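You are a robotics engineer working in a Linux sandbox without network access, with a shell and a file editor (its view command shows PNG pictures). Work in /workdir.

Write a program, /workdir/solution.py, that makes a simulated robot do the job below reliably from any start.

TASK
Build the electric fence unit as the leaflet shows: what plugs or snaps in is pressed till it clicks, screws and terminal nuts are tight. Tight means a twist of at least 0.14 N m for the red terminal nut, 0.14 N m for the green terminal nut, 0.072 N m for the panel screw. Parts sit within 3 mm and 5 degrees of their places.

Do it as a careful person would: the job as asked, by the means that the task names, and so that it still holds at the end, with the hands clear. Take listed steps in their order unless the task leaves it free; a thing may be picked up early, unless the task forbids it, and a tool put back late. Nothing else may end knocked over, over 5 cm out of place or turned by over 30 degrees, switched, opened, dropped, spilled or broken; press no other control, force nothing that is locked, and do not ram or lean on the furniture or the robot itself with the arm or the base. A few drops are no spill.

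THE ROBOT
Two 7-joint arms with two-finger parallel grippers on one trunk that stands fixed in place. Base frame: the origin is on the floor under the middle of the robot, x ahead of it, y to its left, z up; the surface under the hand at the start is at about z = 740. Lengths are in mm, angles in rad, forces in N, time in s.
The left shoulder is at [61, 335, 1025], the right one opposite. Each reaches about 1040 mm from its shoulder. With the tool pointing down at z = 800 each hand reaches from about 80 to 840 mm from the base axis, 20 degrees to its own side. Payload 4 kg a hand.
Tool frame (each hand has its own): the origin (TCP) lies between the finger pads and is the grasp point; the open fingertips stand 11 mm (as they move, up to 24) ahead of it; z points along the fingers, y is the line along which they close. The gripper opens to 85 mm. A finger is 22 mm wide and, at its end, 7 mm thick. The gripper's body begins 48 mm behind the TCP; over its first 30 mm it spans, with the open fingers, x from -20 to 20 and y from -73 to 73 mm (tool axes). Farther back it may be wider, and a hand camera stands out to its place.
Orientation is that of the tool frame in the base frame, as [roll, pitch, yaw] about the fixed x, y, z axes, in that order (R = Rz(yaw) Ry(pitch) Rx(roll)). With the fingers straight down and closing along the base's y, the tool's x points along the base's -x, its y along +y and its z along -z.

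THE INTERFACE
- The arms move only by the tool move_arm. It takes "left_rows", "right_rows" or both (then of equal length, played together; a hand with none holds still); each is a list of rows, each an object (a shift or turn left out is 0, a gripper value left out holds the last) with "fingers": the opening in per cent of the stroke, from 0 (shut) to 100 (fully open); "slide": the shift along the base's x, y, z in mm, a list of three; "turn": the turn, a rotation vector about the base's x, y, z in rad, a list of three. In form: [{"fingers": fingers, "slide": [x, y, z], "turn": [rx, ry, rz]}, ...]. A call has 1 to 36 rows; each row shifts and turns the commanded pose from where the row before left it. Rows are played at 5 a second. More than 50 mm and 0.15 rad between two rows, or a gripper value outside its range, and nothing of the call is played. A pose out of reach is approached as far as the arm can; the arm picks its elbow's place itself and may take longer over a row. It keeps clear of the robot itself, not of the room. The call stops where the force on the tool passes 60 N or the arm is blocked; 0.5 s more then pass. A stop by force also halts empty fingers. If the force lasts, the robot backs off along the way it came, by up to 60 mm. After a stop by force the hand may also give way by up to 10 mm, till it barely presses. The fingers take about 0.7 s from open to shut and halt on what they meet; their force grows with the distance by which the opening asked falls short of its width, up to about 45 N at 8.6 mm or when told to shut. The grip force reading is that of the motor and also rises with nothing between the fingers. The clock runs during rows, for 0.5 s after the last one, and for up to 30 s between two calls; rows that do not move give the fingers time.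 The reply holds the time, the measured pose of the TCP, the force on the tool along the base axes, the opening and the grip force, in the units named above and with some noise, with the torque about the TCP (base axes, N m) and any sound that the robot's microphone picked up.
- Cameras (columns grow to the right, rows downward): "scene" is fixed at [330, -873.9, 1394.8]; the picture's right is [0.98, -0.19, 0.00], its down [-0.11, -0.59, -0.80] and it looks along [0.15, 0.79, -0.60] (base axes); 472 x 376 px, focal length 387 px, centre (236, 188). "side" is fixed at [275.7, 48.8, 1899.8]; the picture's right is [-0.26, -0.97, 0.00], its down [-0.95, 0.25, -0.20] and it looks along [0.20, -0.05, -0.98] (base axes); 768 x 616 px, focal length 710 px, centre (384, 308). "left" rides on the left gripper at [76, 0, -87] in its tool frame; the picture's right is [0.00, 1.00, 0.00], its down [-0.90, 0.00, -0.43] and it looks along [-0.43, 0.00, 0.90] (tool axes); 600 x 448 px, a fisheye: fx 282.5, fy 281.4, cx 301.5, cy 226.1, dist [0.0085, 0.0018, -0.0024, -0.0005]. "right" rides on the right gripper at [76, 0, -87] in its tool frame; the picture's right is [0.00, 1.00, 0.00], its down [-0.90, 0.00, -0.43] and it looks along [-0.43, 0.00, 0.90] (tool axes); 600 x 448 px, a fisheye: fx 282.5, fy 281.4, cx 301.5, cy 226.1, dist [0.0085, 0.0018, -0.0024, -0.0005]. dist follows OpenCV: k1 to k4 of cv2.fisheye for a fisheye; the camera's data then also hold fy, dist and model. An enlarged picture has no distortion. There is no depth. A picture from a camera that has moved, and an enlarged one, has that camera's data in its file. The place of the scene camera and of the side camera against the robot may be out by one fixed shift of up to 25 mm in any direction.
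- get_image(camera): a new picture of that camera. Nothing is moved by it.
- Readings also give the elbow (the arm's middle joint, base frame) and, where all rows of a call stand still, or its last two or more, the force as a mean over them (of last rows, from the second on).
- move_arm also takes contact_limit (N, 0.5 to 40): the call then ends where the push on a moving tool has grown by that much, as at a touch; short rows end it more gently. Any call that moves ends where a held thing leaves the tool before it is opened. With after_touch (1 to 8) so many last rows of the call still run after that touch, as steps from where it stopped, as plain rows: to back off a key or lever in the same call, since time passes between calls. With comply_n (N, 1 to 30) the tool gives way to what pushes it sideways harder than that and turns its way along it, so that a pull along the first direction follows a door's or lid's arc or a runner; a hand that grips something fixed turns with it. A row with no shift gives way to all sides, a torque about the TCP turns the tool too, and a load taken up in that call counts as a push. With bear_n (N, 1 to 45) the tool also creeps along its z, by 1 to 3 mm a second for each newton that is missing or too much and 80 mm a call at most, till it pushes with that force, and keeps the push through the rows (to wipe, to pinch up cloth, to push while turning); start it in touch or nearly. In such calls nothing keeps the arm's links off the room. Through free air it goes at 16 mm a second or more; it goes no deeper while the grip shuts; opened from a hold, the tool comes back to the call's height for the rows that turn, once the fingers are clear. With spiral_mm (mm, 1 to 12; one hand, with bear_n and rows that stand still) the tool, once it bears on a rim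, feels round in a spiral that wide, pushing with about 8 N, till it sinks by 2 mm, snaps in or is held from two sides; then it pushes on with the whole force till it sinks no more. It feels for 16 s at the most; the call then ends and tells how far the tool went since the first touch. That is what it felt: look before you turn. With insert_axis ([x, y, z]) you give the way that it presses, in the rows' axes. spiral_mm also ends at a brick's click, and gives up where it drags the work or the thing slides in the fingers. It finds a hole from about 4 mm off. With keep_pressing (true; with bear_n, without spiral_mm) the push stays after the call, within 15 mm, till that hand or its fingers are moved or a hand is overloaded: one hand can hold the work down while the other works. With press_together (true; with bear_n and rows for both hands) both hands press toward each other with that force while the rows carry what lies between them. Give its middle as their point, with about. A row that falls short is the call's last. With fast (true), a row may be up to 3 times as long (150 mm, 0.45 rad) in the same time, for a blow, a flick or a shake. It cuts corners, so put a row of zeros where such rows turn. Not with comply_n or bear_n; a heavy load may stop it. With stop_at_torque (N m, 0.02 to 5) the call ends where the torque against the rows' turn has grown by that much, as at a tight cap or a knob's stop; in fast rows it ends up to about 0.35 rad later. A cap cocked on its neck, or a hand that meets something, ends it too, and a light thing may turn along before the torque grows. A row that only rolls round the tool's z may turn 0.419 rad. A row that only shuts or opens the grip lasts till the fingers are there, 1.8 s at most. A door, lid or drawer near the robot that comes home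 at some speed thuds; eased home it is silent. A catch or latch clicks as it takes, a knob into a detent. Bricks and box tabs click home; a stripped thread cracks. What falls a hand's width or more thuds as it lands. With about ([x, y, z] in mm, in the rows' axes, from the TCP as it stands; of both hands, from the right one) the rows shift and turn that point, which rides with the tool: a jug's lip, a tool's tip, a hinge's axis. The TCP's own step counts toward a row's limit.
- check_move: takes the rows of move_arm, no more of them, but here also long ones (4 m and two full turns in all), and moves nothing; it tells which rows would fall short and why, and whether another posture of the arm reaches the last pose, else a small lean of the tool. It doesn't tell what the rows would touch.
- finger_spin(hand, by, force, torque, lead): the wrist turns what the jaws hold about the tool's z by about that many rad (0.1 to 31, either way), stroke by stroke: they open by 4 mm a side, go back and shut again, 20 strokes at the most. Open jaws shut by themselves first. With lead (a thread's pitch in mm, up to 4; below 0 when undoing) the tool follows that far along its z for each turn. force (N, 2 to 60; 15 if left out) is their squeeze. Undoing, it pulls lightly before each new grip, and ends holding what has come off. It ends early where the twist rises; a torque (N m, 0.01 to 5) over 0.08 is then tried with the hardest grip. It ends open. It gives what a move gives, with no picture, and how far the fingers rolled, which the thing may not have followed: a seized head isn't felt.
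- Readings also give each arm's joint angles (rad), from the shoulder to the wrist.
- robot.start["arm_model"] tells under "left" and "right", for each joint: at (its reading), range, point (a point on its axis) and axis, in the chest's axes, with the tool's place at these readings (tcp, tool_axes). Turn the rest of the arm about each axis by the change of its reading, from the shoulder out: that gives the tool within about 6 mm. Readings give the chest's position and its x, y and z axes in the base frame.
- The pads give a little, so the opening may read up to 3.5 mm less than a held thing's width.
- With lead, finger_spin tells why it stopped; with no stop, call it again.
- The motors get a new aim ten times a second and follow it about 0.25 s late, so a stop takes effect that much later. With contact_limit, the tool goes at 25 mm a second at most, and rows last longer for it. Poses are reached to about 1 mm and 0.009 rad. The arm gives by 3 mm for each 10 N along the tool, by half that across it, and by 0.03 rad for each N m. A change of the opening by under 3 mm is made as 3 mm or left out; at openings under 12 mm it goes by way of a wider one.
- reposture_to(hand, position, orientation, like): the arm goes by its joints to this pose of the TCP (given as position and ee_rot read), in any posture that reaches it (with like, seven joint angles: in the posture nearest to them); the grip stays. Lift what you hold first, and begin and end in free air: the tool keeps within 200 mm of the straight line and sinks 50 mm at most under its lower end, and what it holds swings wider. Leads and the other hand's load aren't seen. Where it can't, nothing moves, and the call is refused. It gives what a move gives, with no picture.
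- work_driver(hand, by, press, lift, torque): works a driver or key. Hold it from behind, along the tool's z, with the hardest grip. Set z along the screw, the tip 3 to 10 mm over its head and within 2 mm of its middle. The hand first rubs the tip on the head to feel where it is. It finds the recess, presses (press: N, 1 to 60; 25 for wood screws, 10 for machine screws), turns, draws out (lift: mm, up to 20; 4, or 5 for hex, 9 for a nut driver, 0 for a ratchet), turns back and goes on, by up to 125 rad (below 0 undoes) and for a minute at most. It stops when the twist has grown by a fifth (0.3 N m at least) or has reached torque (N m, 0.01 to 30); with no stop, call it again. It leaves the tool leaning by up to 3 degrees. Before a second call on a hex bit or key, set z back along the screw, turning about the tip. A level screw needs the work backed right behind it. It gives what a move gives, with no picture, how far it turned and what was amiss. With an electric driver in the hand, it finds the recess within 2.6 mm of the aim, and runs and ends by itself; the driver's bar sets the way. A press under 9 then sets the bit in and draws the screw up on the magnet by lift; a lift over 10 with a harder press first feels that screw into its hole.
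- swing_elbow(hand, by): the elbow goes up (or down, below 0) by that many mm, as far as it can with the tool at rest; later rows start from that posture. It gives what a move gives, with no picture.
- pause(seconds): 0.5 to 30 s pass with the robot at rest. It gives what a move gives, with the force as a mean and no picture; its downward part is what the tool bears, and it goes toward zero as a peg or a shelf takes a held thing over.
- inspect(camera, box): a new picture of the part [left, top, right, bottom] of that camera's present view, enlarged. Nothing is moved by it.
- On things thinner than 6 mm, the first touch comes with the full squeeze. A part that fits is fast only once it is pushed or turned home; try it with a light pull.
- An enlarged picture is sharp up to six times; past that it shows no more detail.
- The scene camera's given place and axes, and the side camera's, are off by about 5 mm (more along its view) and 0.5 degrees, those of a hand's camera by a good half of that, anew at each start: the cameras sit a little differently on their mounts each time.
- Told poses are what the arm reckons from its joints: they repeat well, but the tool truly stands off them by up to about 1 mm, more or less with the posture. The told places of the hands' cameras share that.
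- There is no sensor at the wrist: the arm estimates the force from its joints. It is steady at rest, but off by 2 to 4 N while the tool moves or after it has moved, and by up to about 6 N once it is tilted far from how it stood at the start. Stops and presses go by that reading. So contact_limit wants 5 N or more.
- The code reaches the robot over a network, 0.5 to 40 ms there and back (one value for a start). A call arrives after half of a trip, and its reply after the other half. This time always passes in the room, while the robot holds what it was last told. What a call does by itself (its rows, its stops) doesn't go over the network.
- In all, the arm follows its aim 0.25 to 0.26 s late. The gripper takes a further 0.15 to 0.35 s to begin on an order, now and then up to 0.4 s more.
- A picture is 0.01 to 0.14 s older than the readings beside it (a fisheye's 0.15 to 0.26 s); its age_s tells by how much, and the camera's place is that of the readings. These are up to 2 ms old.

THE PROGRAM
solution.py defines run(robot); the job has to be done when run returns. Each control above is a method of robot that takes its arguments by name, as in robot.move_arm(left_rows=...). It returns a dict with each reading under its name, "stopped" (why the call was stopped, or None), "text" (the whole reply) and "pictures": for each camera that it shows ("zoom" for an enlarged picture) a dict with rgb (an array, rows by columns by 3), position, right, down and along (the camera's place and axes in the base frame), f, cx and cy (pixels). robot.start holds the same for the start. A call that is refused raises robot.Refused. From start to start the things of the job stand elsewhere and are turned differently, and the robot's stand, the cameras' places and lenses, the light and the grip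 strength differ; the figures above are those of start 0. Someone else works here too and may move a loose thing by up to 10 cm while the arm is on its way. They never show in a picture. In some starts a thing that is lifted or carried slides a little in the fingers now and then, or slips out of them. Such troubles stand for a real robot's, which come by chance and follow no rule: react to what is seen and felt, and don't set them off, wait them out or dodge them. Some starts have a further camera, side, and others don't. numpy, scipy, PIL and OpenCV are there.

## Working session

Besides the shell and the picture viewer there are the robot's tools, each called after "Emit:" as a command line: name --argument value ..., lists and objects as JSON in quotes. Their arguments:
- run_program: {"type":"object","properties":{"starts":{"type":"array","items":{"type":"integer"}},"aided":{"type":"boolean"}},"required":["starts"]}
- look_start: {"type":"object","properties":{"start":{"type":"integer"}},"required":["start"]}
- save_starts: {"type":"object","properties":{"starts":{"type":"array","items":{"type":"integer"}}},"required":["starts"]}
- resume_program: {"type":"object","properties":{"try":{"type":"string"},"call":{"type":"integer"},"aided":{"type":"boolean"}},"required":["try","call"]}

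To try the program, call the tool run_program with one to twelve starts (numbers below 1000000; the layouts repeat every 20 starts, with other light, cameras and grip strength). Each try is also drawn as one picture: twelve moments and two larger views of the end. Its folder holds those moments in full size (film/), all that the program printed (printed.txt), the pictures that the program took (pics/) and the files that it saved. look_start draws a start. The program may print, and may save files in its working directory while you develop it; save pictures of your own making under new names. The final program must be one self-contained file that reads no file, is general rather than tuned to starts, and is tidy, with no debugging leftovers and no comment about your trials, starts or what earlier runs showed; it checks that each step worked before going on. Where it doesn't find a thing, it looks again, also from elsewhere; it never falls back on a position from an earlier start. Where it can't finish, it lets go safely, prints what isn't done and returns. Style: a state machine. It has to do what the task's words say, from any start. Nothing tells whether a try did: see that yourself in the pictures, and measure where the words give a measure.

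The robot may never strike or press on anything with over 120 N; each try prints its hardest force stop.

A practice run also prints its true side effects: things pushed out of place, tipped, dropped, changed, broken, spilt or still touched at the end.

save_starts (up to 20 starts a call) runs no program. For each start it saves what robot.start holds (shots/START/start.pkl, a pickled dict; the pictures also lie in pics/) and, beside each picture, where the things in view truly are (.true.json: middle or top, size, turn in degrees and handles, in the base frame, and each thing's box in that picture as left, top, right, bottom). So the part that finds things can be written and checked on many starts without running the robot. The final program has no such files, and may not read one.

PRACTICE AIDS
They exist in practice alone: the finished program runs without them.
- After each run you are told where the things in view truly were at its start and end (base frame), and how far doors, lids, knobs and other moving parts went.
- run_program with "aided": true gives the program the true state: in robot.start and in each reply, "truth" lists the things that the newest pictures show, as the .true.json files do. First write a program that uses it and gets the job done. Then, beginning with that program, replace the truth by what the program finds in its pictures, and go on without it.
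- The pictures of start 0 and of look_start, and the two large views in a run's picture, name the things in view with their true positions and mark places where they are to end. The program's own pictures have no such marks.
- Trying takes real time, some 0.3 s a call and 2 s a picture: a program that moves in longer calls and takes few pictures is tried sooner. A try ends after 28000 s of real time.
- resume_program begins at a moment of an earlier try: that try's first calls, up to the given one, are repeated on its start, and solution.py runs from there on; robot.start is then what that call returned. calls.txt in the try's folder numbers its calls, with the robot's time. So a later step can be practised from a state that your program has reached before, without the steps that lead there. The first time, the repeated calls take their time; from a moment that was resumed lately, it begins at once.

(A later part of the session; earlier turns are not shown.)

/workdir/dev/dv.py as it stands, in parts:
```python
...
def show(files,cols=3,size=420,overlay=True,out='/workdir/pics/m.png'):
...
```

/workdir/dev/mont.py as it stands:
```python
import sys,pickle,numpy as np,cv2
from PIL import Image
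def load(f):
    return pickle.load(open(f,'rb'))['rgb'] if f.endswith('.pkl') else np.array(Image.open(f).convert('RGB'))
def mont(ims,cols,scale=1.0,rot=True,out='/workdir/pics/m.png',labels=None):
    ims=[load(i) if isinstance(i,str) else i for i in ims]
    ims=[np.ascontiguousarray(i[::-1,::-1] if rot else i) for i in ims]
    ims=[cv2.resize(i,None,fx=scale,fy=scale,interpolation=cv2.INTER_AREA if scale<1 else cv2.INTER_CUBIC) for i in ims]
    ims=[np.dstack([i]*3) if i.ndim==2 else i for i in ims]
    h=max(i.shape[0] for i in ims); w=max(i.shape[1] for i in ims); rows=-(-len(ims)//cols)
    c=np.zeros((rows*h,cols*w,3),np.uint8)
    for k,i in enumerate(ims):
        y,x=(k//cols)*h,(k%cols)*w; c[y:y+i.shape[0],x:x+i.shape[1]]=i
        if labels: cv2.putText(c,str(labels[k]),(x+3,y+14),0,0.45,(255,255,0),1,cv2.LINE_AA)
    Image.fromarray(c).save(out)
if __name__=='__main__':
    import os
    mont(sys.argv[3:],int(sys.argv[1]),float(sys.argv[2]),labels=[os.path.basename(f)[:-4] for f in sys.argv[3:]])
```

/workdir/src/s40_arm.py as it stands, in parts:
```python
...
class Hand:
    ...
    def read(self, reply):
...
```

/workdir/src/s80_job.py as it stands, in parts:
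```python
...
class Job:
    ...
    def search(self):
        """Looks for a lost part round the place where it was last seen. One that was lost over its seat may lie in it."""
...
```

```bash
cd /workdir; dev/lg 037_start179 150 330 all | cut -c1-260 | grep -v "^ *~.* l " | head -120
```

```text
      ~153.7 r [779.6  -7.6 908.4] F [-1.1 -0.8  2. ] w 85.1 tw 1.5 q [0.7 1.2 0.4 0.5 0.  1.2 1.6]
154     rest 0 score 0.65 edges 1698 z 0.2 worth 4.16
154     rest 0 score 0.63 edges 1698 z 0.2 worth 4.04
154     rest 0 score 0.16 edges 1744 z 0.1 worth 1.04
154     rest 0 score 0.13 edges 1709 z 0.4 worth 0.83
154     rest 90 score 0.24 edges 1666 z 0.2 worth 1.51
154     rest 90 score 0.23 edges 1690 z 0.4 worth 1.48
154     rest 90 score 0.22 edges 1691 z 0.2 worth 1.43
154     rest 90 score 0.24 edges 1659 z 0.5 worth 1.56
154     rest 90 score 0.13 edges 1454 z 0.1 worth 0.8
154     rest 90 score 0.22 edges 1453 z 0.2 worth 1.34
154     rest 90 score 0.23 edges 1458 z 0.1 worth 1.4
154     rest 90 score 0.14 edges 1431 z 0.0 worth 0.84
154     rest 180 score 0.51 edges 1511 z 0.1 worth 3.17
154     rest 180 score 0.51 edges 1511 z 0.1 worth 3.16
154     rest 180 score 0.17 edges 1489 z 0.2 worth 1.04
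154     rest 180 score 0.12 edges 1487 z 0.3 worth 0.74
154   made out  0.65
154   sight [-0.83  0.79  0.76] -0.7 lean 1 0.65
154 == prepare transformer
154   holds 0 216 0
154   holds 0 216 0
154   holds 0 216 0
154   rough 7200 60
154   plan right via [ 601.83 -238.31] tilt 1 rough cost 11.0 grasp 2.1 63 lean [ 19.8 -19.8   0. ] [-21.02 -19.17   0.  ]
154 == approach transformer
      ~174.4 r [779.7  -7.1 971.7] F [-0.8 -1.4  1.1] w 85.1 tw 1.5 q [0.6 1.2 0.4 0.3 0.  1.4 1.6]
      ~182.2 r [864.7 -75.7 971.6] F [-0.4 -2.2  1.6] w 71.1 tw -2.6 q [ 0.3  1.1  0.5  0.3 -0.8  1.2 -2.4]
182   hover [ 0.62  0.59 -0.33] 0.6 0.51
      ~183.7 r [865.7 -74.7 971.7] F [-0.1 -2.   1.6] w 71.1 tw -2.6 q [ 0.3  1.2  0.5  0.3 -0.8  1.3 -2.4]
      ~191.4 r [865.6 -75.4 794.8] F [-1.1 -0.7  1. ] w 71.1 tw -2.6 q [ 0.3  1.3  0.5  0.4 -0.9  1.1 -2.3]
      ~192.6 r [865.6 -75.5 790.4] F [-1.1 -1.3  2.2] w 71.1 tw -2.6 q [ 0.3  1.4  0.5  0.4 -0.9  1.1 -2.3]
193 == take transformer
      ~194.2 r [865.5 -75.4 790.3] F [-1.4 -1.1  2.2] w 64.7 tw -2.6 q [ 0.3  1.4  0.5  0.4 -0.9  1.1 -2.3]
      ~195.3 r [862.1 -76.4 796.1] F [-1.9 -0.9 -4. ] w 64.7 tw -2.6 q [ 0.3  1.3  0.5  0.4 -0.9  1.1 -2.3]
195 == carry transformer
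      ~197.7 r [853.4 -79.3 843.9] F [-0.1 -1.3 -4.2] w 64.7 tw -2.6 q [ 0.3  1.3  0.5  0.3 -0.8  1.3 -2.5] {'stopped': 'stopped in row 6 (right hand): the arm was blocked; the commanded pose is now the measure
198 SETBACK the right hand was stopped: stopped in row 6 (right hand): the arm was blocked; the commanded pose is now the measured one
198 == recover transformer
      ~199.8 r [854.4 -80.2 846.6] F [ 0.1 -1.9 -5.1] w 64.7 tw -2.6 q [ 0.3  1.3  0.5  0.2 -0.8  1.3 -2.5] {'stops so far': 1}
200 == put_back transformer
      ~201.3 r [853.5 -80.2 903.3] F [-0.3 -0.6 -3.8] w 64.7 tw -2.6 q [ 0.2  1.3  0.6  0.2 -0.8  1.4 -2.5] {'stops so far': 1}
      ~203.2 r [866.6 -74.  922.8] F [-0.7 -1.2 -4. ] w 64.7 tw -2.6 q [ 0.3  1.2  0.5  0.3 -0.8  1.2 -2.4] {'stops so far': 1}
      ~205.3 r [866.3 -75.9 927.9] F [-1.5 -0.6 -3.8] w 64.7 tw -2.6 q [ 0.3  1.2  0.5  0.3 -0.8  1.2 -2.4] {'stops so far': 1}
      ~207.4 r [865.1 -74.3 920.5] F [ 0.2 -0.4 -4.1] w 64.7 tw -2.6 q [ 0.3  1.2  0.5  0.3 -0.8  1.2 -2.4] {'stops so far': 1}
      ~209.5 r [865.9 -74.9 922.1] F [-0.7 -0.7 -4.3] w 64.7 tw -2.6 q [ 0.3  1.2  0.5  0.2 -0.8  1.3 -2.5] {'stops so far': 1}
      ~217.6 r [866.2 -75.3 790.5] F [ 0.2 -1.2 -1.5] w 64.7 tw -2.6 q [ 0.3  1.3  0.5  0.5 -0.8  1.  -2.3] {'stops so far': 1}
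      ~218.9 r [866.2 -74.9 788.6] F [-1.3 -1.4  0.7] w 70.3 tw -2.6 q [ 0.3  1.3  0.5  0.5 -0.8  1.  -2.3] {'stops so far': 1}
      ~220.1 r [865.4 -76.  818.2] F [-2.2 -0.4 -0.8] w 70.3 tw -2.6 q [ 0.3  1.3  0.5  0.4 -0.8  1.1 -2.3] {'stops so far': 1}
220 == sight transformer
      ~221.2 r [865.7 -75.2 859.1] F [-0.4 -2.1  0.9] w 70.3 tw -2.6 q [ 0.3  1.3  0.5  0.3 -0.8  1.2 -2.4] {'stops so far': 1}
      ~226.9 r [797.9 -93.1 898.4] F [-0.5 -0.7  1. ] w 85.1 tw -0.0 q [ 0.4  1.1  0.4  0.5 -0.4  1.3  0.1] {'stops so far': 1}
      ~231.0 r [ 843.7 -130.4  863.3] F [-0.8 -1.6  0.4] w 85.1 tw -1.6 q [ 0.1  1.2  0.3  0.5 -0.8  1.2 -1.4] {'stops so far': 1}
      ~232.0 r [ 843.3 -131.5  910. ] F [ 0.3 -1.   0.3] w 85.1 tw -1.6 q [ 0.1  1.2  0.3  0.4 -0.8  1.3 -1.4] {'stops so far': 1}
      ~238.6 r [782.5  -7.9 909.7] F [-1.1 -0.6  0.9] w 85.1 tw 1.5 q [0.7 1.2 0.3 0.4 0.1 1.3 1.5] {'stops so far': 1}
239     rest 0 score 0.59 edges 1709 z 0.2 worth 3.77
239     rest 0 score 0.59 edges 1709 z 0.2 worth 3.77
239     rest 0 score 0.15 edges 1772 z 0.1 worth 0.98
239     rest 0 score 0.13 edges 1712 z 0.1 worth 0.81
239     rest 90 score 0.24 edges 1671 z 0.2 worth 1.55
239     rest 90 score 0.25 edges 1691 z 0.3 worth 1.59
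239     rest 90 score 0.25 edges 1674 z 0.4 worth 1.63
239     rest 90 score 0.26 edges 1695 z 0.4 worth 1.66
239     rest 90 score 0.2 edges 1582 z 0.4 worth 1.25
239     rest 90 score 0.23 edges 1460 z 0.5 worth 1.42
239     rest 90 score 0.23 edges 1459 z 0.5 worth 1.44
239     rest 90 score 0.13 edges 1426 z 0.1 worth 0.8
239     rest 180 score 0.52 edges 1515 z 0.0 worth 3.24
239     rest 180 score 0.53 edges 1516 z 0.0 worth 3.3
239     rest 180 score 0.18 edges 1495 z 0.3 worth 1.11
239     rest 180 score 0.12 edges 1495 z 0.1 worth 0.76
239   made out  0.59
239   sight [-0.04  0.55  1.08] -0.3 lean 0 0.59
239 == prepare transformer
239   holds 0 216 0
239   holds 0 216 0
239   holds 0 216 0
239   holds 0 216 0
239   holds 0 216 0
239   rough 7200 60
239   plan right via [ 601.92 -237.95] tilt 0 rough cost 10.8 grasp 3.8 62 lean [ 19.8 -19.8   0. ] [-27.78   0.3    0.  ]
239 == approach transformer
      ~258.2 r [782.5  -8.  966.7] F [-1.  -0.6  0.5] w 85.1 tw 1.5 q [0.6 1.2 0.3 0.3 0.1 1.4 1.6] {'stops so far': 1}
      ~265.9 r [860.8 -79.4 965.4] F [-1.6  0.   1.2] w 70.3 tw -2.6 q [ 0.3  1.1  0.4  0.4 -0.7  1.2 -2.4] {'stops so far': 1}
266   hover [ 0.35  0.01 -0.52] 0.2 0.48
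      ~267.4 r [861.6 -79.5 965.8] F [-1.4 -2.   1.1] w 70.3 tw -2.6 q [ 0.3  1.2  0.4  0.3 -0.7  1.3 -2.5] {'stops so far': 1}
      ~275.2 r [862.  -79.6 792.7] F [-1.  -1.6  1.5] w 70.3 tw -2.6 q [ 0.3  1.3  0.4  0.5 -0.8  1.  -2.3] {'stops so far': 1}
      ~276.5 r [861.9 -79.6 787.7] F [-1.  -0.6  2.2] w 70.3 tw -2.6 q [ 0.3  1.3  0.4  0.5 -0.8  1.  -2.3] {'stops so far': 1}
276 == take transformer
      ~278.3 r [862.5 -80.2 790. ] F [ 0.  -1.7  4.8] w 49.6 tw -2.6 q [ 0.3  1.3  0.4  0.5 -0.8  1.  -2.3] {'stops so far': 1}
      ~279.5 r [858.  -81.1 793. ] F [ 0.7 -0.5 -4.1] w 49.3 tw -2.6 q [ 0.3  1.3  0.4  0.5 -0.8  1.1 -2.3] {'stops so far': 1}
280 == carry transformer
      ~281.8 r [851.9 -81.5 862.1] F [-1.7 -2.1 -4.8] w 48.7 tw -2.6 q [ 0.3  1.3  0.4  0.3 -0.7  1.3 -2.5] {'stopped': 'stopped in row 6 (right hand): the arm was blocked; the commanded pose is now the measure
282 SETBACK the right hand was stopped: stopped in row 6 (right hand): the arm was blocked; the commanded pose is now the measured one
282 == recover transformer
      ~283.1 r [849.6 -82.2 848. ] F [-0.9  0.1 -3.9] w 48.7 tw -2.6 q [ 0.3  1.3  0.4  0.3 -0.7  1.3 -2.5] {'stops so far': 2}
283 == put_back transformer
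      ~284.9 r [846.2 -82.8 893.3] F [-1.4 -1.4 -3.4] w 48.7 tw -2.6 q [ 0.2  1.3  0.4  0.2 -0.7  1.3 -2.5] {'stopped': 'stopped in row 4 (right hand): the arm was blocked; the commanded pose is now the measure
285 SETBACK the right hand was stopped: stopped in row 4 (right hand): the arm was blocked; the commanded pose is now the measured one
285 == recover transformer
      ~286.4 r [845.9 -83.1 889.9] F [-1.2 -1.8 -3.2] w 48.7 tw -2.6 q [ 0.2  1.3  0.4  0.2 -0.7  1.3 -2.5] {'stops so far': 3}
286 == put_back transformer
      ~287.5 r [846.3 -83.4 919. ] F [ 0.  -2.  -3.5] w 48.7 tw -2.6 q [ 0.2  1.3  0.5  0.  -0.7  1.4 -2.6] {'stops so far': 3}
      ~288.8 r [860.9 -79.1 902.6] F [-0.4 -2.2 -4.8] w 48.7 tw -2.6 q [ 0.3  1.2  0.5  0.3 -0.8  1.2 -2.4] {'stops so far': 3}
      ~291.0 r [864.7 -79.8 921.3] F [-0.4 -1.3 -2.6] w 48.7 tw -2.6 q [ 0.3  1.2  0.6  0.3 -0.8  1.3 -2.5] {'stops so far': 3}
      ~292.5 r [860.6 -79.6 891. ] F [-0.2 -0.3 -3.8] w 48.7 tw -2.6 q [ 0.3  1.3  0.6  0.2 -0.8  1.3 -2.5] {'stops so far': 3}
      ~293.9 r [861.7 -79.8 896.1] F [-1.2 -2.3 -4. ] w 48.7 tw -2.6 q [ 0.3  1.3  0.5  0.3 -0.8  1.3 -2.5] {'stops so far': 3}
      ~301.0 r [863.  -78.6 799.1] F [-0.1 -2.  -4.5] w 48.7 tw -2.6 q [ 0.3  1.3  0.5  0.5 -0.8  1.  -2.3] {'stops so far': 3}
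      ~302.4 r [864.1 -79.3 800.5] F [-0.7 -3.   1. ] w 67.2 tw -2.6 q [ 0.3  1.3  0.5  0.5 -0.8  1.  -2.3] {'stops so far': 3}
      ~303.5 r [863.9 -79.4 830.3] F [-0.7 -1.1  0.5] w 67.2 tw -2.6 q [ 0.3  1.3  0.5  0.5 -0.8  1.1 -2.3] {'stops so far': 3}
304 == sight transformer
      ~309.2 r [799.4 -93.1 898.5] F [ 0.4 -1.4  0.8] w 85.1 tw -0.0 q [ 0.4  1.1  0.4  0.5 -0.4  1.3  0.1] {'stops so far': 3}
      ~313.3 r [ 852.9 -125.8  860.2] F [ 0.2 -1.7  2. ] w 85.1 tw -1.6 q [ 0.1  1.3  0.3  0.4 -0.8  1.2 -1.4] {'stops so far': 3}
      ~314.4 r [ 852.5 -125.7  920. ] F [-0.8 -1.5 -0.2] w 85.1 tw -1.6 q [ 0.1  1.2  0.3  0.3 -0.8  1.4 -1.5] {'stops so far': 3}
      ~321.3 r [786.8 -18.  919.4] F [-0.1 -1.   0.9] w 85.1 tw 2.0 q [0.6 1.1 0.3 0.4 0.1 1.3 2. ] {'stops so far': 3}
321     rest 0 score 0.67 edges 1740 z 0.1 worth 4.33
321     rest 0 score 0.67 edges 1740 z 0.1 worth 4.33
321     rest 0 score 0.15 edges 1751 z 0.1 worth 0.95
321     rest 0 score 0.08 edges 1734 z 0.0 worth 0.54
321     rest 90 score 0.28 edges 1713 z 0.1 worth 1.8
```

```bash
cd /workdir; cat > dev/x30.py <<'EOF'
import glob,re,numpy as np
rows=[]
for f in sorted(glob.glob('runs/03[0-27]_start*/log.txt')):
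    L=open(f).read().split('\n')
    for i,l in enumerate(L):
        m=re.match(r'\d+ == take (transformer|battery|panel|capacitor)',l)
        if not m: continue
        tr=[x for x in L[i+1:i+7] if x.lstrip().startswith('~')]
        if len(tr)<3 or not L[i+3].split()[1:3]==['==','carry']: continue
        P=[np.array(re.search(r'\[(.*?)\]',x).group(1).split(),float) for x in tr[:3]]
        F=np.array(re.search(r'F \[(.*?)\]',tr[1]).group(1).split(),float)
        q=re.search(r'q \[(.*?)\]',tr[1]).group(1)
        s=np.array([61,335 if tr[0].split()[1]=='l' else -335])
        t=[float(x.split()[0][1:]) for x in tr[:3]]
        rows.append((m.group(1),np.linalg.norm(P[0][:2]-s),(P[1]-P[0]).round(1),F[2],q,(P[2]-P[1]).round(0)[2],round(t[2]-t[1],1),f[5:17],'BLOCK' if 'blocked' in tr[2] else ''))
for k in ('transformer','battery','panel'):
    R=sorted([r for r in rows if r[0]==k],key=lambda r:r[1])
    for r in R[::4 if k!='transformer' else 3][:-1]+R[-9 if k=='transformer' else -3:]: print(r[0],round(r[1]),*r[2:])
EOF
python3 dev/x30.py; grep -l "arm was blocked" runs/0[23]*/log.txt
```

```text
transformer 375 [-0.3  0.  19.4] -4.6 -0.8  0.6 -0.6  2.   0.6  0.7  0.6 72.0 1.5 032_start145 
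transformer 397 [ 0.4 -0.6 20.1] -5.1 -0.1  0.5 -0.1  2.1  0.   0.5  0.3 70.0 1.5 030_start81/ 
transformer 442 [-0.1 -0.1 20.3] -5.6  0.3  0.6  0.   1.8 -0.   0.7 -0.6 72.0 1.7 031_start136 
transformer 529 [-0.1 -0.4 19.6] -6.2  0.1  0.8 -0.   1.5  0.   0.9  0.9 70.0 1.4 031_start127 
transformer 546 [-0.9  0.6 19.4] -5.3  0.9  1.   1.1  1.6 -0.8  1.  -0.4 72.0 1.4 037_start179 
transformer 563 [-0.4 -0.1 20.1] -5.1 -0.2  0.8  0.1  1.4 -0.1  1.   0.6 72.0 1.6 032_start143 
transformer 603 [ 0.2 -0.6 20. ] -5.9  0.2  0.9 -0.1  1.2  0.1  1.1  0.1 71.0 1.4 031_start138 
transformer 615 [-0.2  1.  19.2] -4.8  0.4  0.8  0.2  1.4 -0.1  0.7 -0.4 73.0 1.6 032_start157 
transformer 624 [ 0.2 -0.1 20.2] -6.4 -0.6  1.1 -0.9  1.   0.8  1.3  1.1 68.0 1.5 031_start120 
transformer 661 [ 0.4  0.2 20.3] -5.3  0.3  1.1 -0.1  0.9  0.1  1.2  0.1 72.0 1.6 031_start124 
transformer 688 [-0.5 -0.5 19.2] -5.1  0.1  1.   0.   0.9 -0.1  1.1  0.3 74.0 1.6 031_start129 
transformer 717 [-0.5  0.2 19.9] -4.4 -0.1  1.2 -0.4  0.7  0.4  1.2 -0.2 73.0 1.6 037_start170 
transformer 759 [ 0.  -0.5 19.6] -5.4  0.1  1.1  0.1  0.9  0.1  0.9 -0.4 80.0 1.7 031_start135 
transformer 763 [-0.2  0.  20.5] -6.7 -0.2  1.2 -0.1  0.5  0.1  1.2 -0.3 76.0 2.4 032_start154 
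transformer 834 [-0.2 -0.2 20. ] -6.6  0.3  1.2  0.3  0.8 -0.3  0.7  0.2 83.0 2.3 031_start139 
transformer 845 [-3.4 -1.   5.8] -4.0  0.3  1.3  0.5  0.4 -0.9  1.1 -2.3 48.0 2.4 037_start179 BLOCK
transformer 850 [-2.8  0.8  5.1] -5.1 -0.2  1.3 -0.2  0.6  0.4  0.9 -0.4 58.0 2.3 037_start174 BLOCK
transformer 841 [-4.5 -0.9  3. ] -4.1  0.3  1.3  0.4  0.5 -0.8  1.1 -2.3 69.0 2.3 037_start179 BLOCK
transformer 842 [-0.7  0.2 17.8] -3.6 -0.3  1.2 -0.3  0.6  0.6  0.8 -0.5 73.0 1.6 030_start74/ 
transformer 845 [-3.4 -1.   5.8] -4.0  0.3  1.3  0.5  0.4 -0.9  1.1 -2.3 48.0 2.4 037_start179 BLOCK
transformer 848 [ 0.1  0.  20. ] -2.6  0.3  1.2  0.1  0.8 -0.6  0.6  0.7 175.0 3.4 037_start179 
transformer 850 [-2.6  0.8  6.8] -6.1 -0.2  1.3 -0.2  0.6  0.5  0.9 -0.4 58.0 2.2 037_start174 BLOCK
transformer 850 [-2.8  0.8  5.1] -5.1 -0.2  1.3 -0.2  0.6  0.4  0.9 -0.4 58.0 2.3 037_start174 BLOCK
transformer 851 [-2.9  1.3  7.5] -4.4 -0.2  1.3 -0.2  0.6  0.4  0.9 -0.4 56.0 2.2 037_start174 BLOCK
transformer 852 [-2.5  0.7  8.1] -5.3 -0.2  1.3 -0.2  0.5  0.4  0.9 -0.4 46.0 2.3 037_start174 BLOCK
transformer 867 [-3.5  1.3  1.3] -4.9 -0.2  1.3 -0.2  0.4  0.4  0.9 -0.4 2.0 2.3 037_start174 BLOCK
battery 327 [-0.8 -0.5 20.1] -4.7 -0.3  0.5 -0.3  2.2  0.3  0.5 -1.1 78.0 1.5 031_start127 
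battery 349 [-0.2 -0.5 20.9] -3.4 -0.2  0.5 -0.4  2.1  0.4  0.6 -1.7 76.0 1.6 037_start176 
battery 393 [-0.4 -0.7 20.1] -3.4 -0.3  0.6 -0.4  2.   0.3  0.7 -1.2 74.0 1.6 031_start139 
battery 401 [-0.2  0.1 20.2] -1.9 -0.7  0.9 -1.1  2.   1.   1.  -1.7 8.0 1.2 037_start167 
battery 402 [-0.2 -0.4 19.7] -2.9 -0.8  1.  -1.2  1.9  1.1  1.1 -1.7 8.0 1.2 037_start167 
battery 404 [-0.2 -0.1 19.8] -4.3 -0.5  0.6 -0.6  1.9  0.5  0.7  0.1 74.0 1.6 030_start72/ 
battery 438 [ 0.3 -0.3 19.9] -1.0 -0.   0.6 -0.1  1.9  0.1  0.7 -0.5 75.0 1.6 037_start179 
battery 441 [ 0.3  0.3 19.9] -1.6 -0.1  0.6 -0.3  1.8  0.3  0.7 -0.8 72.0 1.5 032_start142 
battery 444 [ 1.  -0.2 20.6] -5.8 -0.2  0.7 -0.6  1.8  0.5  0.8  0.8 77.0 1.6 030_start81/ 
battery 467 [-0.7  0.5 20.1] -2.2 -0.   0.6 -0.3  1.8  0.3  0.6 -0.2 78.0 1.6 030_start66/ 
battery 474 [ 0.  -0.3 20.3] -2.8  0.2  0.7 -0.3  1.7  0.3  0.8 -0.1 7.0 1.2 037_start173 
battery 475 [ 0.4 -0.1 19.9] -3.6  0.2  0.7 -0.3  1.7  0.3  0.8 -0.1 7.0 1.2 037_start173 
battery 475 [ 0.8  0.4 20. ] -3.3  0.2  0.7 -0.3  1.7  0.3  0.8 -0.1 8.0 1.2 037_start173 
battery 477 [-0.9 -0.1 20.1] -2.8  0.4  0.7  0.   1.7 -0.   0.8 -1.4 7.0 3.3 037_start173 
battery 482 [ 0.2 -0.3 20.3] -2.8  0.3  0.7 -0.1  1.7  0.1  0.8 -0.2 77.0 1.6 037_start163 
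battery 499 [-0.4  0.4 19.6] -2.4  0.   0.8 -0.5  1.6  0.4  0.9 -0.4 79.0 1.5 030_start85/ 
battery 575 [-0.5 -0.3 20.1] -3.7 -0.1  0.7 -0.3  1.7  0.1  0.5  0.6 78.0 1.6 032_start150 
battery 581 [-0.5 -0.1 19.2] -5.2  0.   0.7 -0.2  1.7 -0.1  0.5  0.7 79.0 1.5 037_start170 
battery 581 [-0.1  0.5 20.1] -2.5 -0.1  0.8 -0.4  1.7  0.1  0.5  0.5 78.0 1.5 030_start90/ 
panel 480 [ 0.9  0.4 20.2] -5.1  0.3  0.7  0.5  1.7 -0.4  0.8 -1.3 79.0 1.6 031_start133 
panel 513 [ 0.2  0.2 19.6] -4.2 -0.3  1.1 -1.4  1.5  1.1  1.5  0.4 6.0 0.8 037_start167 
panel 513 [-0.5  0.4 20.5] -2.4 -0.   0.7 -0.7  1.5  0.5  1.1 -2.3 5.0 0.8 037_start167 
panel 540 [ 0.3  0.  19.3] -4.9 -0.1  0.8 -0.1  1.5  0.1  0.9  0.5 70.0 1.4 032_start145 
panel 546 [-1.  -0.4 19.8] -4.7  0.1  0.8  0.1  1.4 -0.1  0.9 -0.2 69.0 1.4 037_start163 
panel 587 [-0.7 -0.4 20.1] -4.2 -0.1  0.9 -0.1  1.2  0.1  1.   0.8 72.0 1.6 031_start120 
panel 595 [ 0.5  0.4 19.7] -3.1 -0.3  1.  -0.6  1.2  0.5  1.1  1.2 77.0 1.6 030_start82/ 
panel 617 [ 0.4  0.5 19.8] -3.1 -0.5  1.1 -0.7  1.1  0.7  1.2 -0.1 76.0 1.6 037_start176 
panel 656 [-0.5 -0.2 18.9] -4.5 -0.1  1.1 -0.4  0.9  0.3  1.3  1.8 73.0 1.3 031_start131 
panel 668 [ 0.7 -0.3 20.1] -3.4 -0.1  1.1 -0.2  0.8  0.2  1.3 -1.6 74.0 1.6 037_start175 
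panel 696 [ 0.2 -0.1 19.3] -3.7 -0.5  1.3 -0.8  0.6  0.7  1.5  0.4 75.0 1.6 031_start139 
panel 751 [-0.6  0.  19.9] -3.2 -0.1  1.3  0.1  0.3  0.2  1.4 -1.3 22.0 1.0 032_start157 
panel 760 [-0.5  0.1 20.3] -8.4 -0.2  1.3  0.3  0.4 -0.8  1.4  1.5 23.0 1.0 037_start170 
panel 760 [-0.2  0.7 19.3] -1.0 -0.2  1.3  0.   0.4 -0.5  1.4 -1.6 66.0 1.4 030_start90/ 
runs/028_start74/log.txt
runs/037_start174/log.txt
runs/037_start179/log.txt
```

```bash
cd /workdir; for f in runs/02[458]_*/log.txt runs/03[0-27]*/log.txt; do awk -v f=$f '/== /{st=$3" "$4" "$5} /held thing left the tool/ && /~/{print f, st, $1,$2,$3,$4,$5,$6}' $f; done | cut -c6-140
```

```text
028_start68/log.txt carry capacitor  ~236.3 l [515.1 396.1 900.2] F
028_start68/log.txt insert siren  ~536.7 r [648.3 31.9 811.2] F
028_start71/log.txt carry yellow fuse ~466.2 r [ 416.1 -314.7 809.9]
028_start77/log.txt take battery  ~232.8 l [529.4 269. 818.8] F
028_start77/log.txt carry black rocker ~1652.4 l [603.4 73.2 881.4] F
028_start77/log.txt carry black rocker ~1828.3 r [613. 3.8 895.7] F
028_start77/log.txt carry black rocker ~2143.0 l [643.9 256.2 888.1] F
030_start68/log.txt carry siren  ~333.9 r [ 782.4 -280.2 856.7]
030_start77/log.txt carry panel  ~547.1 l [740.2 449.5 843.8] F
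030_start81/log.txt carry board  ~247.4 l [503.8 380.9 875.5] F
030_start85/log.txt carry red nut ~1275.8 r [ 448.6 -265.9 877.9]
030_start85/log.txt carry red nut ~1357.0 r [ 520.2 -237.8 871.9]
030_start85/log.txt carry red nut ~1453.9 l [ 501.9 -240.2 887.3]
031_start124/log.txt carry transformer  ~139.9 r [ 676.1 -101.4 891.9]
031_start135/log.txt carry screw  ~1325.1 l [623.3 262.4 844.7] F
031_start135/log.txt carry knob  ~2323.6 r [ 630. -147. 859.8]
031_start136/log.txt insert capacitor  ~182.8 r [631.1 93.5 880.1] F
031_start136/log.txt insert battery  ~357.6 l [630. 169.1 827.5] F
031_start139/log.txt carry screw  ~556.0 l [639.2 258.7 912.1] F
032_start141/log.txt align display  ~1925.0 l [691.5 161.1 881.2] F
032_start142/log.txt carry capacitor  ~178.2 r [ 664.7 -236.4 870.5]
032_start143/log.txt carry battery  ~218.5 l [500.9 139.8 828.7] F
032_start150/log.txt carry yellow fuse ~426.5 r [ 591.3 -171.2 868.8]
032_start152/log.txt carry panel  ~480.6 l [666.6 394.3 872.9] F
032_start157/log.txt carry red rocker ~1558.0 r [539.7 259.4 847.5] F
037_start167/log.txt align siren  ~1554.7 l [499.8 81.9 885.9] F
037_start167/log.txt insert yellow fuse ~2802.8 r [ 383.1 -115.4 788.9]
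037_start173/log.txt take transformer  ~204.7 r [493. -23.6 845.4] F
037_start173/log.txt take transformer  ~487.4 r [495.5 -9.7 841.5] F
037_start176/log.txt carry board  ~684.9 l [535.7 172.5 879.8] F
037_start176/log.txt carry knob  ~2264.0 r [525.4 318.6 788.5] F
037_start179/log.txt carry battery  ~483.6 l [519.9 296.9 893.6] F
037_start179/log.txt carry battery  ~530.8 l [667.8 224.5 895.5] F
037_start179/log.txt carry screw  ~1121.0 l [ 454.1 -285.3 848.1]
```

```bash
cd /workdir; for s in 176 175 173; do echo "#### $s"; dev/lg 037_start$s 90 420 | grep -v "rest [0-9]\| stock .* 0 0\.[0-9]*$\|holds\|== \(recover\|choose\|search\|sight\)" | cut -c1-170 | head -60; done
```

```text
#### 176
107 DROPS [('transformer', 'hover'), ('red fuse', 'way'), ('panel', 'hover'), ('screw', 'descent'), ('red rocker', 'way'), ('knob', 'way'), ('lamp', 'way'), ('display', '
132   sight [0.29 0.05 0.3 ] -0.3 lean 0 0.85
132 == prepare transformer
132   plan right direct  cost 2.3 grasp 0.0 44 lean [-0.06 -0.    0.  ] [-0. -0.  0.]
132 == approach transformer
135   hover [-0.22 -0.01  0.09] 0.3 0.95
140 == take transformer
143 == carry transformer
152 DROP transformer hover [ 40.37 -71.75 121.97]
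152 SETBACK dropped
163 sighting transformer [624.2   24.54 794.47] 0 0.69 doubt 0.0 promise 0.69
163 sighting transformer [630.5   28.1  780.07] 0 0.4 doubt 0.0 promise 0.4
163 sighting transformer [623.97 187.89 794.47] 0 0.39 doubt 0.0 promise 0.23
176     askew 137:4.2/0.14 113:3.7/0.12 44:3.5/0.12 159:3.3/0.10 111:3.2/0.09 87:3.1/0.10
176   made out askew 0.24
176   sight [ 2.76  6.67 33.12] 63.1 lean 137 0.24
176 SETBACK the transformer is not where it was thought to be
218 sighting transformer [630.5   28.1  780.07] 0 0.4 doubt 0.0 promise 0.4
218 sighting transformer [624.21  19.59 794.47] 0 0.7 doubt 0.0 promise 0.39
218 sighting transformer [638.83 178.01 809.32] 0 0.44 doubt 0.0 promise 0.29
232     askew 157:4.1/0.13 113:3.8/0.11 67:3.7/0.10 90:3.5/0.13 115:3.5/0.12 132:3.4/0.12
232   made out askew 0.23
232   sight [-3.71 10.14 58.34] -117.7 lean 157 0.23
232 SETBACK the transformer is not where it was thought to be
273 sighting transformer [624.21  19.59 794.47] 0 0.7 doubt 0.0 promise 0.39
273 sighting transformer [638.83 182.96 804.37] 0 0.43 doubt 0.0 promise 0.28
287     askew 137:4.4/0.15 43:3.6/0.12 152:3.3/0.12 140:3.1/0.09 112:3.1/0.09 67:3.0/0.10
287   made out askew 0.25
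287   sight [ 8.37  7.54 41.36] 62.9 lean 137 0.25
287 SETBACK the transformer is not where it was thought to be
320 == survey transformer
360 sighting transformer [624.2   24.54 794.47] 0 0.68 doubt 0.0 promise 0.08
386     askew 135:3.6/0.11 153:3.4/0.10 120:3.1/0.09 64:3.0/0.08 23:2.9/0.08 117:2.7/0.08
386   made out askew 0.21
386   sight [ -8.73 -18.53  37.31] 9.8 lean 135 0.21
386 SETBACK the transformer is not where it was thought to be
#### 175
96 DROPS [('transformer', 'hover'), ('battery', 'lift'), ('board', 'lift'), ('red rocker', 'way'), ('black rocker', 'way'), ('lamp', 'descent'), ('display', 'hover'), ('g
118   sight [-0.11 -0.72 -1.12] 0.2 lean 0 0.92
118 == prepare transformer
118   plan right direct  cost 7.9 grasp 1.6 44 lean [ -5.41 -19.24   0.  ] [20.    0.02  0.  ]
118 == approach transformer
120   hover [ 0.42 -0.37  0.79] -0.1 0.97
125 == take transformer
128 == carry transformer
139 DROP transformer hover [ 38.69 -70.22 120.95]
139 SETBACK dropped
151 sighting transformer [739.44 -20.37 794.78] 0 0.69 doubt 0.0 promise 0.68
151 sighting transformer [734.37 123.18 794.78] 0 0.59 doubt 0.0 promise 0.45
151 sighting transformer [730.89 -21.77 780.38] 0 0.4 doubt 0.0 promise 0.4
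164     askew 70:5.7/0.18 176:5.0/0.15 179:4.4/0.14 0:4.0/0.12 111:3.8/0.13 160:3.4/0.09
164   made out askew 0.28
164   sight [-13.83 -21.18   2.38] -8.2 lean 70 0.28
164 SETBACK the transformer is not where it was thought to be
206 sighting transformer [734.37 123.18 794.78] 0 0.59 doubt 0.0 promise 0.45
206 sighting transformer [730.89 -21.77 780.38] 0 0.4 doubt 0.0 promise 0.4
206 sighting transformer [739.44 -20.37 794.78] 0 0.69 doubt 0.0 promise 0.38
226     askew 164:1.2/0.04 175:1.2/0.04 68:1.0/0.03 112:1.0/0.03 159:0.9/0.03 113:0.8/0.02
226   made out askew 0.14
226   sight [-7.61 -9.72 32.2 ] -76.7 lean 164 0.14
226 SETBACK the transformer is not where it was thought to be
267 sighting transformer [739.33 108.33 794.78] 0 0.59 doubt 0.0 promise 0.46
267 sighting transformer [730.89 -21.77 780.38] 0 0.4 doubt 0.0 promise 0.4
267 sighting transformer [739.44 -20.37 794.78] 0 0.69 doubt 0.0 promise 0.38
281     askew 162:1.2/0.04 159:1.1/0.03 139:1.1/0.03 160:1.0/0.03 109:0.9/0.03 41:0.9/0.03
281   made out askew 0.14
281   sight [-18.32  -4.2   38.46] -109.1 lean 162 0.14
281 SETBACK the transformer is not where it was thought to be
314 == survey transformer
354 sighting transformer [739.31 138.03 799.73] 0 0.46 doubt 0.0 promise 0.46
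354 sighting transformer [739.44 -15.42 799.73] 0 0.68 doubt 0.0 promise 0.38
383     askew 155:1.2/0.04 156:1.0/0.03 27:0.9/0.03 38:0.6/0.02 158:0.6/0.02 151:0.5/0.02
383   made out askew 0.14
383   sight [ -5.73 -12.73  33.01] 166.4 lean 155 0.14
383 SETBACK the transformer is not where it was thought to be
#### 173
96 DROPS [('transformer', 'way'), ('red fuse', 'way'), ('yellow fuse', 'way'), ('panel', 'hover'), ('screw', 'way'), ('knob', 'way')]
121   sight [-0.35  0.6  -0.37] -0.2 lean 0 0.91
121 == prepare transformer
121   plan right direct  cost 1.9 grasp 0.0 44 lean [-0.14  0.07  0.  ] [-0.  0.  0.]
121 == approach transformer
124   hover [-0.07  0.1   0.08] 0.1 0.9
128 == take transformer
132 == carry transformer
139 DROP transformer way [ 40.15 -72.73 122.69]
139 SETBACK dropped
150 sighting transformer [498.89 -25.58 794.61] 0 0.69 doubt 0.0 promise 0.65
150 sighting transformer [529.96 -22.23 780.21] 0 0.4 doubt 0.0 promise 0.4
150 sighting transformer [534.56 132.59 789.66] 0 0.46 doubt 0.0 promise 0.31
150 sighting transformer [430.68 143.16 774.81] 0 0.33 doubt 0.0 promise 0.14
150 sighting transformer [502.88 -18.43 764.99] 90 0.14 doubt 0.0 promise 0.11
164     askew 134:14.0/0.41 177:4.3/0.13 137:4.1/0.14 85:4.1/0.15 177:3.8/0.12 96:3.6/0.11
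164   made out askew 0.51
164   sight [11.17  4.78 34.52] -175.6 lean 134 0.51
164 == prepare transformer
164   rough 4028 60
164   plan right via [ 536.3  -171.18] tilt 134 rough cost 6.5 grasp 6.4 57 lean [-0.  0.  0.] [0. 0. 0.]
164 == approach transformer
197   hidden 0.94
200 == take transformer
205 SETBACK the right hand was stopped: stopped in row 3 (right hand): the held thing left the tool; the commanded pose is now the measured one
216 sighting transformer [493.94 -25.55 789.66] 0 0.69 doubt 0.0 promise 0.68
216 sighting transformer [529.58 127.67 784.71] 0 0.51 doubt 0.0 promise 0.36
229     askew 148:7.0/0.22 70:4.9/0.17 89:4.7/0.14 177:4.1/0.13 172:3.8/0.14 23:3.5/0.11
229   made out askew 0.32
229   sight [-9.29  4.86 42.78] 3.7 lean 148 0.32
229 SETBACK the transformer is not where it was thought to be
270 sighting transformer [493.94 -25.55 789.66] 0 0.69 doubt 0.0 promise 0.38
270 sighting transformer [529.61 132.62 784.71] 0 0.52 doubt 0.0 promise 0.36
270 sighting transformer [498.83 -18.9  765.13] 90 0.14 doubt 0.0 promise 0.13
284     askew 146:6.3/0.20 112:5.0/0.19 113:4.5/0.16 160:4.3/0.14 89:4.0/0.12 3:3.8/0.12
284   made out askew 0.3
284   sight [-9.72  4.75 42.52] 1.4 lean 146 0.3
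284 SETBACK the transformer is not where it was thought to be
326 sighting transformer [529.58 127.67 784.71] 0 0.52 doubt 0.0 promise 0.36
326 sighting transformer [498.63 -18.64 765.12] 90 0.14 doubt 0.0 promise 0.13
326 sighting transformer [493.94 -25.55 789.66] 0 0.69 doubt 0.0 promise 0.08
344     askew 135:1.2/0.04 133:1.0/0.03 159:1.0/0.04 118:0.9/0.03 161:0.8/0.03 179:0.8/0.03
344   made out askew 0.14
344   sight [ -2.66 -23.81  31.69] 89.2 lean 135 0.14
344 SETBACK the transformer is not where it was thought to be
377 == survey transformer
417 sighting transformer [508.76 -30.59 804.51] 0 0.67 doubt 0.0 promise 0.67
417 sighting transformer [498.8  -23.15 764.99] 90 0.15 doubt 0.0 promise 0.15
417 sighting transformer [529.61 132.62 784.71] 0 0.41 doubt 0.0 promise 0.11
```

```bash
cd /workdir/dev; ls ../runs/037_start176 | grep -i "transformer" | sed -n 45,70p | tr '\n' ' '; echo; ls ../runs/037_start175 | grep -i "slant_transformer" | head -3 | tr '\n' ' '; ls ../runs/037_start173 | grep -i "slant_transformer" | head -6 | tr '\n' ' '; cat dv.py
```

```text
v045_survey_transformer.vw v046_survey_transformer.vw v047_survey_transformer.vw v048_survey_transformer.vw v049_survey_transformer.vw v050_survey_transformer.vw v051_survey_transformer.vw v052_survey_transformer.vw v053_survey_transformer.vw v054_survey_transformer.vw v055_survey_transformer.vw v056_survey_transformer.vw v057_survey_transformer.vw v058_survey_transformer.vw v059_sight_transformer.vw v060_hover_transformer.vw v061_search_transformer.vw v062_search_transformer.vw v063_search_transformer.vw v064_search_transformer.vw v065_slant_transformer.vw v066_slant_transformer.vw v067_slant_transformer.vw v068_sight_transformer.vw v069_search_transformer.vw v070_search_transformer.vw 
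v053_slant_transformer.vw v054_slant_transformer.vw v055_slant_transformer.vw v053_slant_transformer.vw v054_slant_transformer.vw v055_slant_transformer.vw v062_slant_transformer.vw v063_slant_transformer.vw v064_slant_transformer.vw """dev loader: exec the src modules, plus drawing helpers"""
import glob,pickle,sys,os
sys.path.insert(0,'/workdir/dev')
for f in sorted(glob.glob('/workdir/src/s*.py')):
    exec(compile(open(f).read(),f,'exec'),globals())
from mont import mont
View.rgb=property(lambda v:v.image.rgb)
np.set_printoptions(precision=2,suppress=True,linewidth=200)
_a=0.445
MOUNT0=np.eye(4); MOUNT0[:3,:3]=np.array([[0,1,0],[-np.cos(_a),0,-np.sin(_a)],[-np.sin(_a),0,np.cos(_a)]]).T; MOUNT0[:3,3]=(76.3,0,-87.4)
def told(p):
    T=np.eye(4); T[:3,:3]=Rotation.from_matrix(np.stack([p['right'],p['down'],p['along']],1)).as_matrix(); T[:3,3]=p['position']; return T
def draw(view,items,up=1,gamma=0.8,crop=None):
    im=(255*(view.rgb/255.)**gamma).astype(np.uint8)
    if up!=1: im=cv2.resize(im,None,fx=up,fy=up,interpolation=cv2.INTER_CUBIC)
    allu=[]
    for model,T in items:
        o=Outline(view,model,T,3.0/up*1.5)
        for u in o.uv:
            q=np.round((u+0.5)*up-0.5).astype(int); im[q[1],q[0]]=(255,0,255)
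        allu.append((o.uv+.5)*up)
    if crop is not None and len(np.vstack(allu)):
        u=np.vstack(allu); c=(u.min(0)+u.max(0))/2; x,y=np.clip(c-crop/2,0,np.array(im.shape[1::-1])-crop).astype(int); im=im[y:y+crop,x:x+crop]
    return im
def mount(pos,rv):
    M=pose(turn=np.array(rv)/1000)@MOUNT0; M[:3,3]=pos; return M
M0={'right':mount((75.7,0.8,-88.2),(-2.97,1.84,1.56)),'left':mount((75.6,0,-87.9),(-1.8,1.7,1.7))}
def v6(n,h):
    p=pickle.load(open(f'/workdir/runs/006_start0/{n}.pkl','rb')); tool=told(p)@inverse(MOUNT0)
    tool[:3,3]-={'right':(-.35,-.4,.3),'left':(-.75,-.8,-.45)}[h]
    return View(p,tool@M0[h])
def ortho_grid(v,T,hx,hy,z,res,step):
    X,Y=np.meshgrid(np.arange(hx,-hx,-res),np.arange(hy,-hy,-res),indexing='ij')
    im=sample(v.rgb,v.project(carry(T,np.stack([X,Y,0*X+z],-1)))).astype(np.uint8).copy()
    for a in np.arange(-(hx//step)*step,hx,step):
        r=min(int((hx-a)/res),len(im)-1); im[r,::5]=(255,0,255); cv2.putText(im,f'{a:g}',(0,r),0,0.35,(0,0,255))
    for a in np.arange(-(hy//step)*step,hy,step):
        c=min(int((hy-a)/res),im.shape[1]-1); im[::5,c]=(255,0,255); cv2.putText(im,f'{a:g}',(c,10),0,0.35,(0,0,255))
    return im
def ldpk(f):
    rgb,lens,cam,tool,Ts=pickle.load(open(f if f[0]=='/' else '/workdir/runs/'+f+'.pk','rb'))
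    v=View(dict(rgb=rgb,f=1,cx=0,cy=0),cam); vars(v.lens).update(lens); v.tool=tool; v.Ts=Ts; return v
def draw2(view,items,gamma=0.8,col=(255,0,255)):
    im=(255*(view.rgb/255.)**gamma).astype(np.uint8)
    for m,T in items:
        for u in np.round(Outline(view,m,T,6).uv).astype(int): im[u[1]:u[1]+2,u[0]:u[0]+2]=col
    return im
def truth(s):
    import json
    out={}
    for f in glob.glob(f'/workdir/shots/{s%20}/pics/*.true.json'):
        d=json.load(open(f))
        for t in d['things']: out[(t['name'],*t['centre'])]=t
    return list(out.values())
def housing_of(s):
    t=[t for t in truth(s) if t['name'].endswith('fuse')][0]
    return flat_pose(t['centre'][0]+175,t['centre'][1]+(225 if t['name'][0]=='r' else 265),740)
def ldvw(f):
    d=pickle.load(open(f if f[0]=='/' else '/workdir/runs/'+f+'.vw','rb'))
    rgb=cv2.imdecode(d['png'],1); t=table_colour(rgb)
    v=View(dict(rgb=rgb,f=1,cx=0,cy=0),d['camera'],(),TABLE_RGB if t is None else t); vars(v.lens).update(d['lens']); v.tool=d['tool']; v.handname=d['hand']; v.extra=d
    v.blockers=[(gripper_model(d['opening'],False),v.tool)]
    return v

PAL={'table':(0,70,50),'wood':(110,80,40),'metal':(120,120,200),'white':(200,200,200),'grey':(255,255,255),'black':(0,0,0),'red':(255,0,0),'gold':(150,150,0),'orange':(255,120,0),'amber':(255,190,0),'yellow':(255,255,0),'green':(0,255,0),'blue':(0,80,255)}
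def classes(v):
    im=np.zeros_like(v.rgb); im[:]=(255,0,255)
    for k in ('wood','metal','white','grey','black','table','red','gold','orange','amber','yellow','green','blue'): im[v.mask(k)]=PAL[k]
    return im

KINDS={k.name:k for k in list(globals().values()) if isinstance(k,Kind)}
def _model(n,opening): return KINDS[n].model if n in KINDS else RACK if n=='rack' else EMPTY_HOUSING if n=='empty' else gripper_model(round(opening),False)
def lv(f):
    """load a debug view written by dbg.keep; f may be a glob below runs/"""
    f=sorted(glob.glob(f if f[0]=='/' else '/workdir/runs/'+f))[0]; d=pickle.load(open(f,'rb'))
    v=View(dict(rgb=cv2.imdecode(d['jpg'],1),f=1,cx=0,cy=0),d['camera'],(),d['table_rgb']); vars(v.lens).update(d['lens']); v.tool=d['tool']
    v.blockers=[(_model(n,d['opening']),T) for n,T in d['blockers']]; v.items=[(_model(n,d['opening']),T) for n,T in d['items']]; v.names=[n for n,_ in d['items']]
    v.held=d['held']; v.opening=d['opening']; v.file=os.path.basename(f)[:-3]; return v
def show(files,cols=3,size=420,overlay=True,out='/workdir/pics/m.png'):
    import PIL.Image
    ims=[]
    for f in files:
        v=lv(f) if isinstance(f,str) else f
        im=draw2(v,v.items if overlay else []); s=size/max(im.shape[:2]); im=cv2.resize(im,None,fx=s,fy=s,interpolation=cv2.INTER_AREA)
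        c=np.zeros((size,size,3),np.uint8); c[:im.shape[0],:im.shape[1]]=im; cv2.putText(c,getattr(v,'file',''),(2,12),0,0.45,(255,255,0)); ims.append(c)
    while len(ims)%cols: ims.append(0*ims[0])
    PIL.Image.fromarray(np.vstack([np.hstack(ims[i:i+cols]) for i in range(0,len(ims),cols)])).save(out)
def debug(fn=print):
    """enable the '#D note' lines of s50..s70 in this module"""
    import re
    globals()['note']=fn
    for f in ('s50_find','s60_bench','s70_plan'):
        exec(compile(re.sub(r'(?m)^( *)#D ',r'\1',open(f'/workdir/src/{f}.py').read()),f,'exec'),globals())
```

```bash
cd /workdir/dev; OMP_NUM_THREADS=1 python3 -c "
from dv import *
show([f'037_start176/v{n:03d}_*' for n in (65,66,67)]+[f'037_start175/v{n:03d}_*' for n in (53,54,55)]+[f'037_start173/v{n:03d}_*' for n in (53,54,55,62,63,64)],3,400)"
```

```text
(no output)
```

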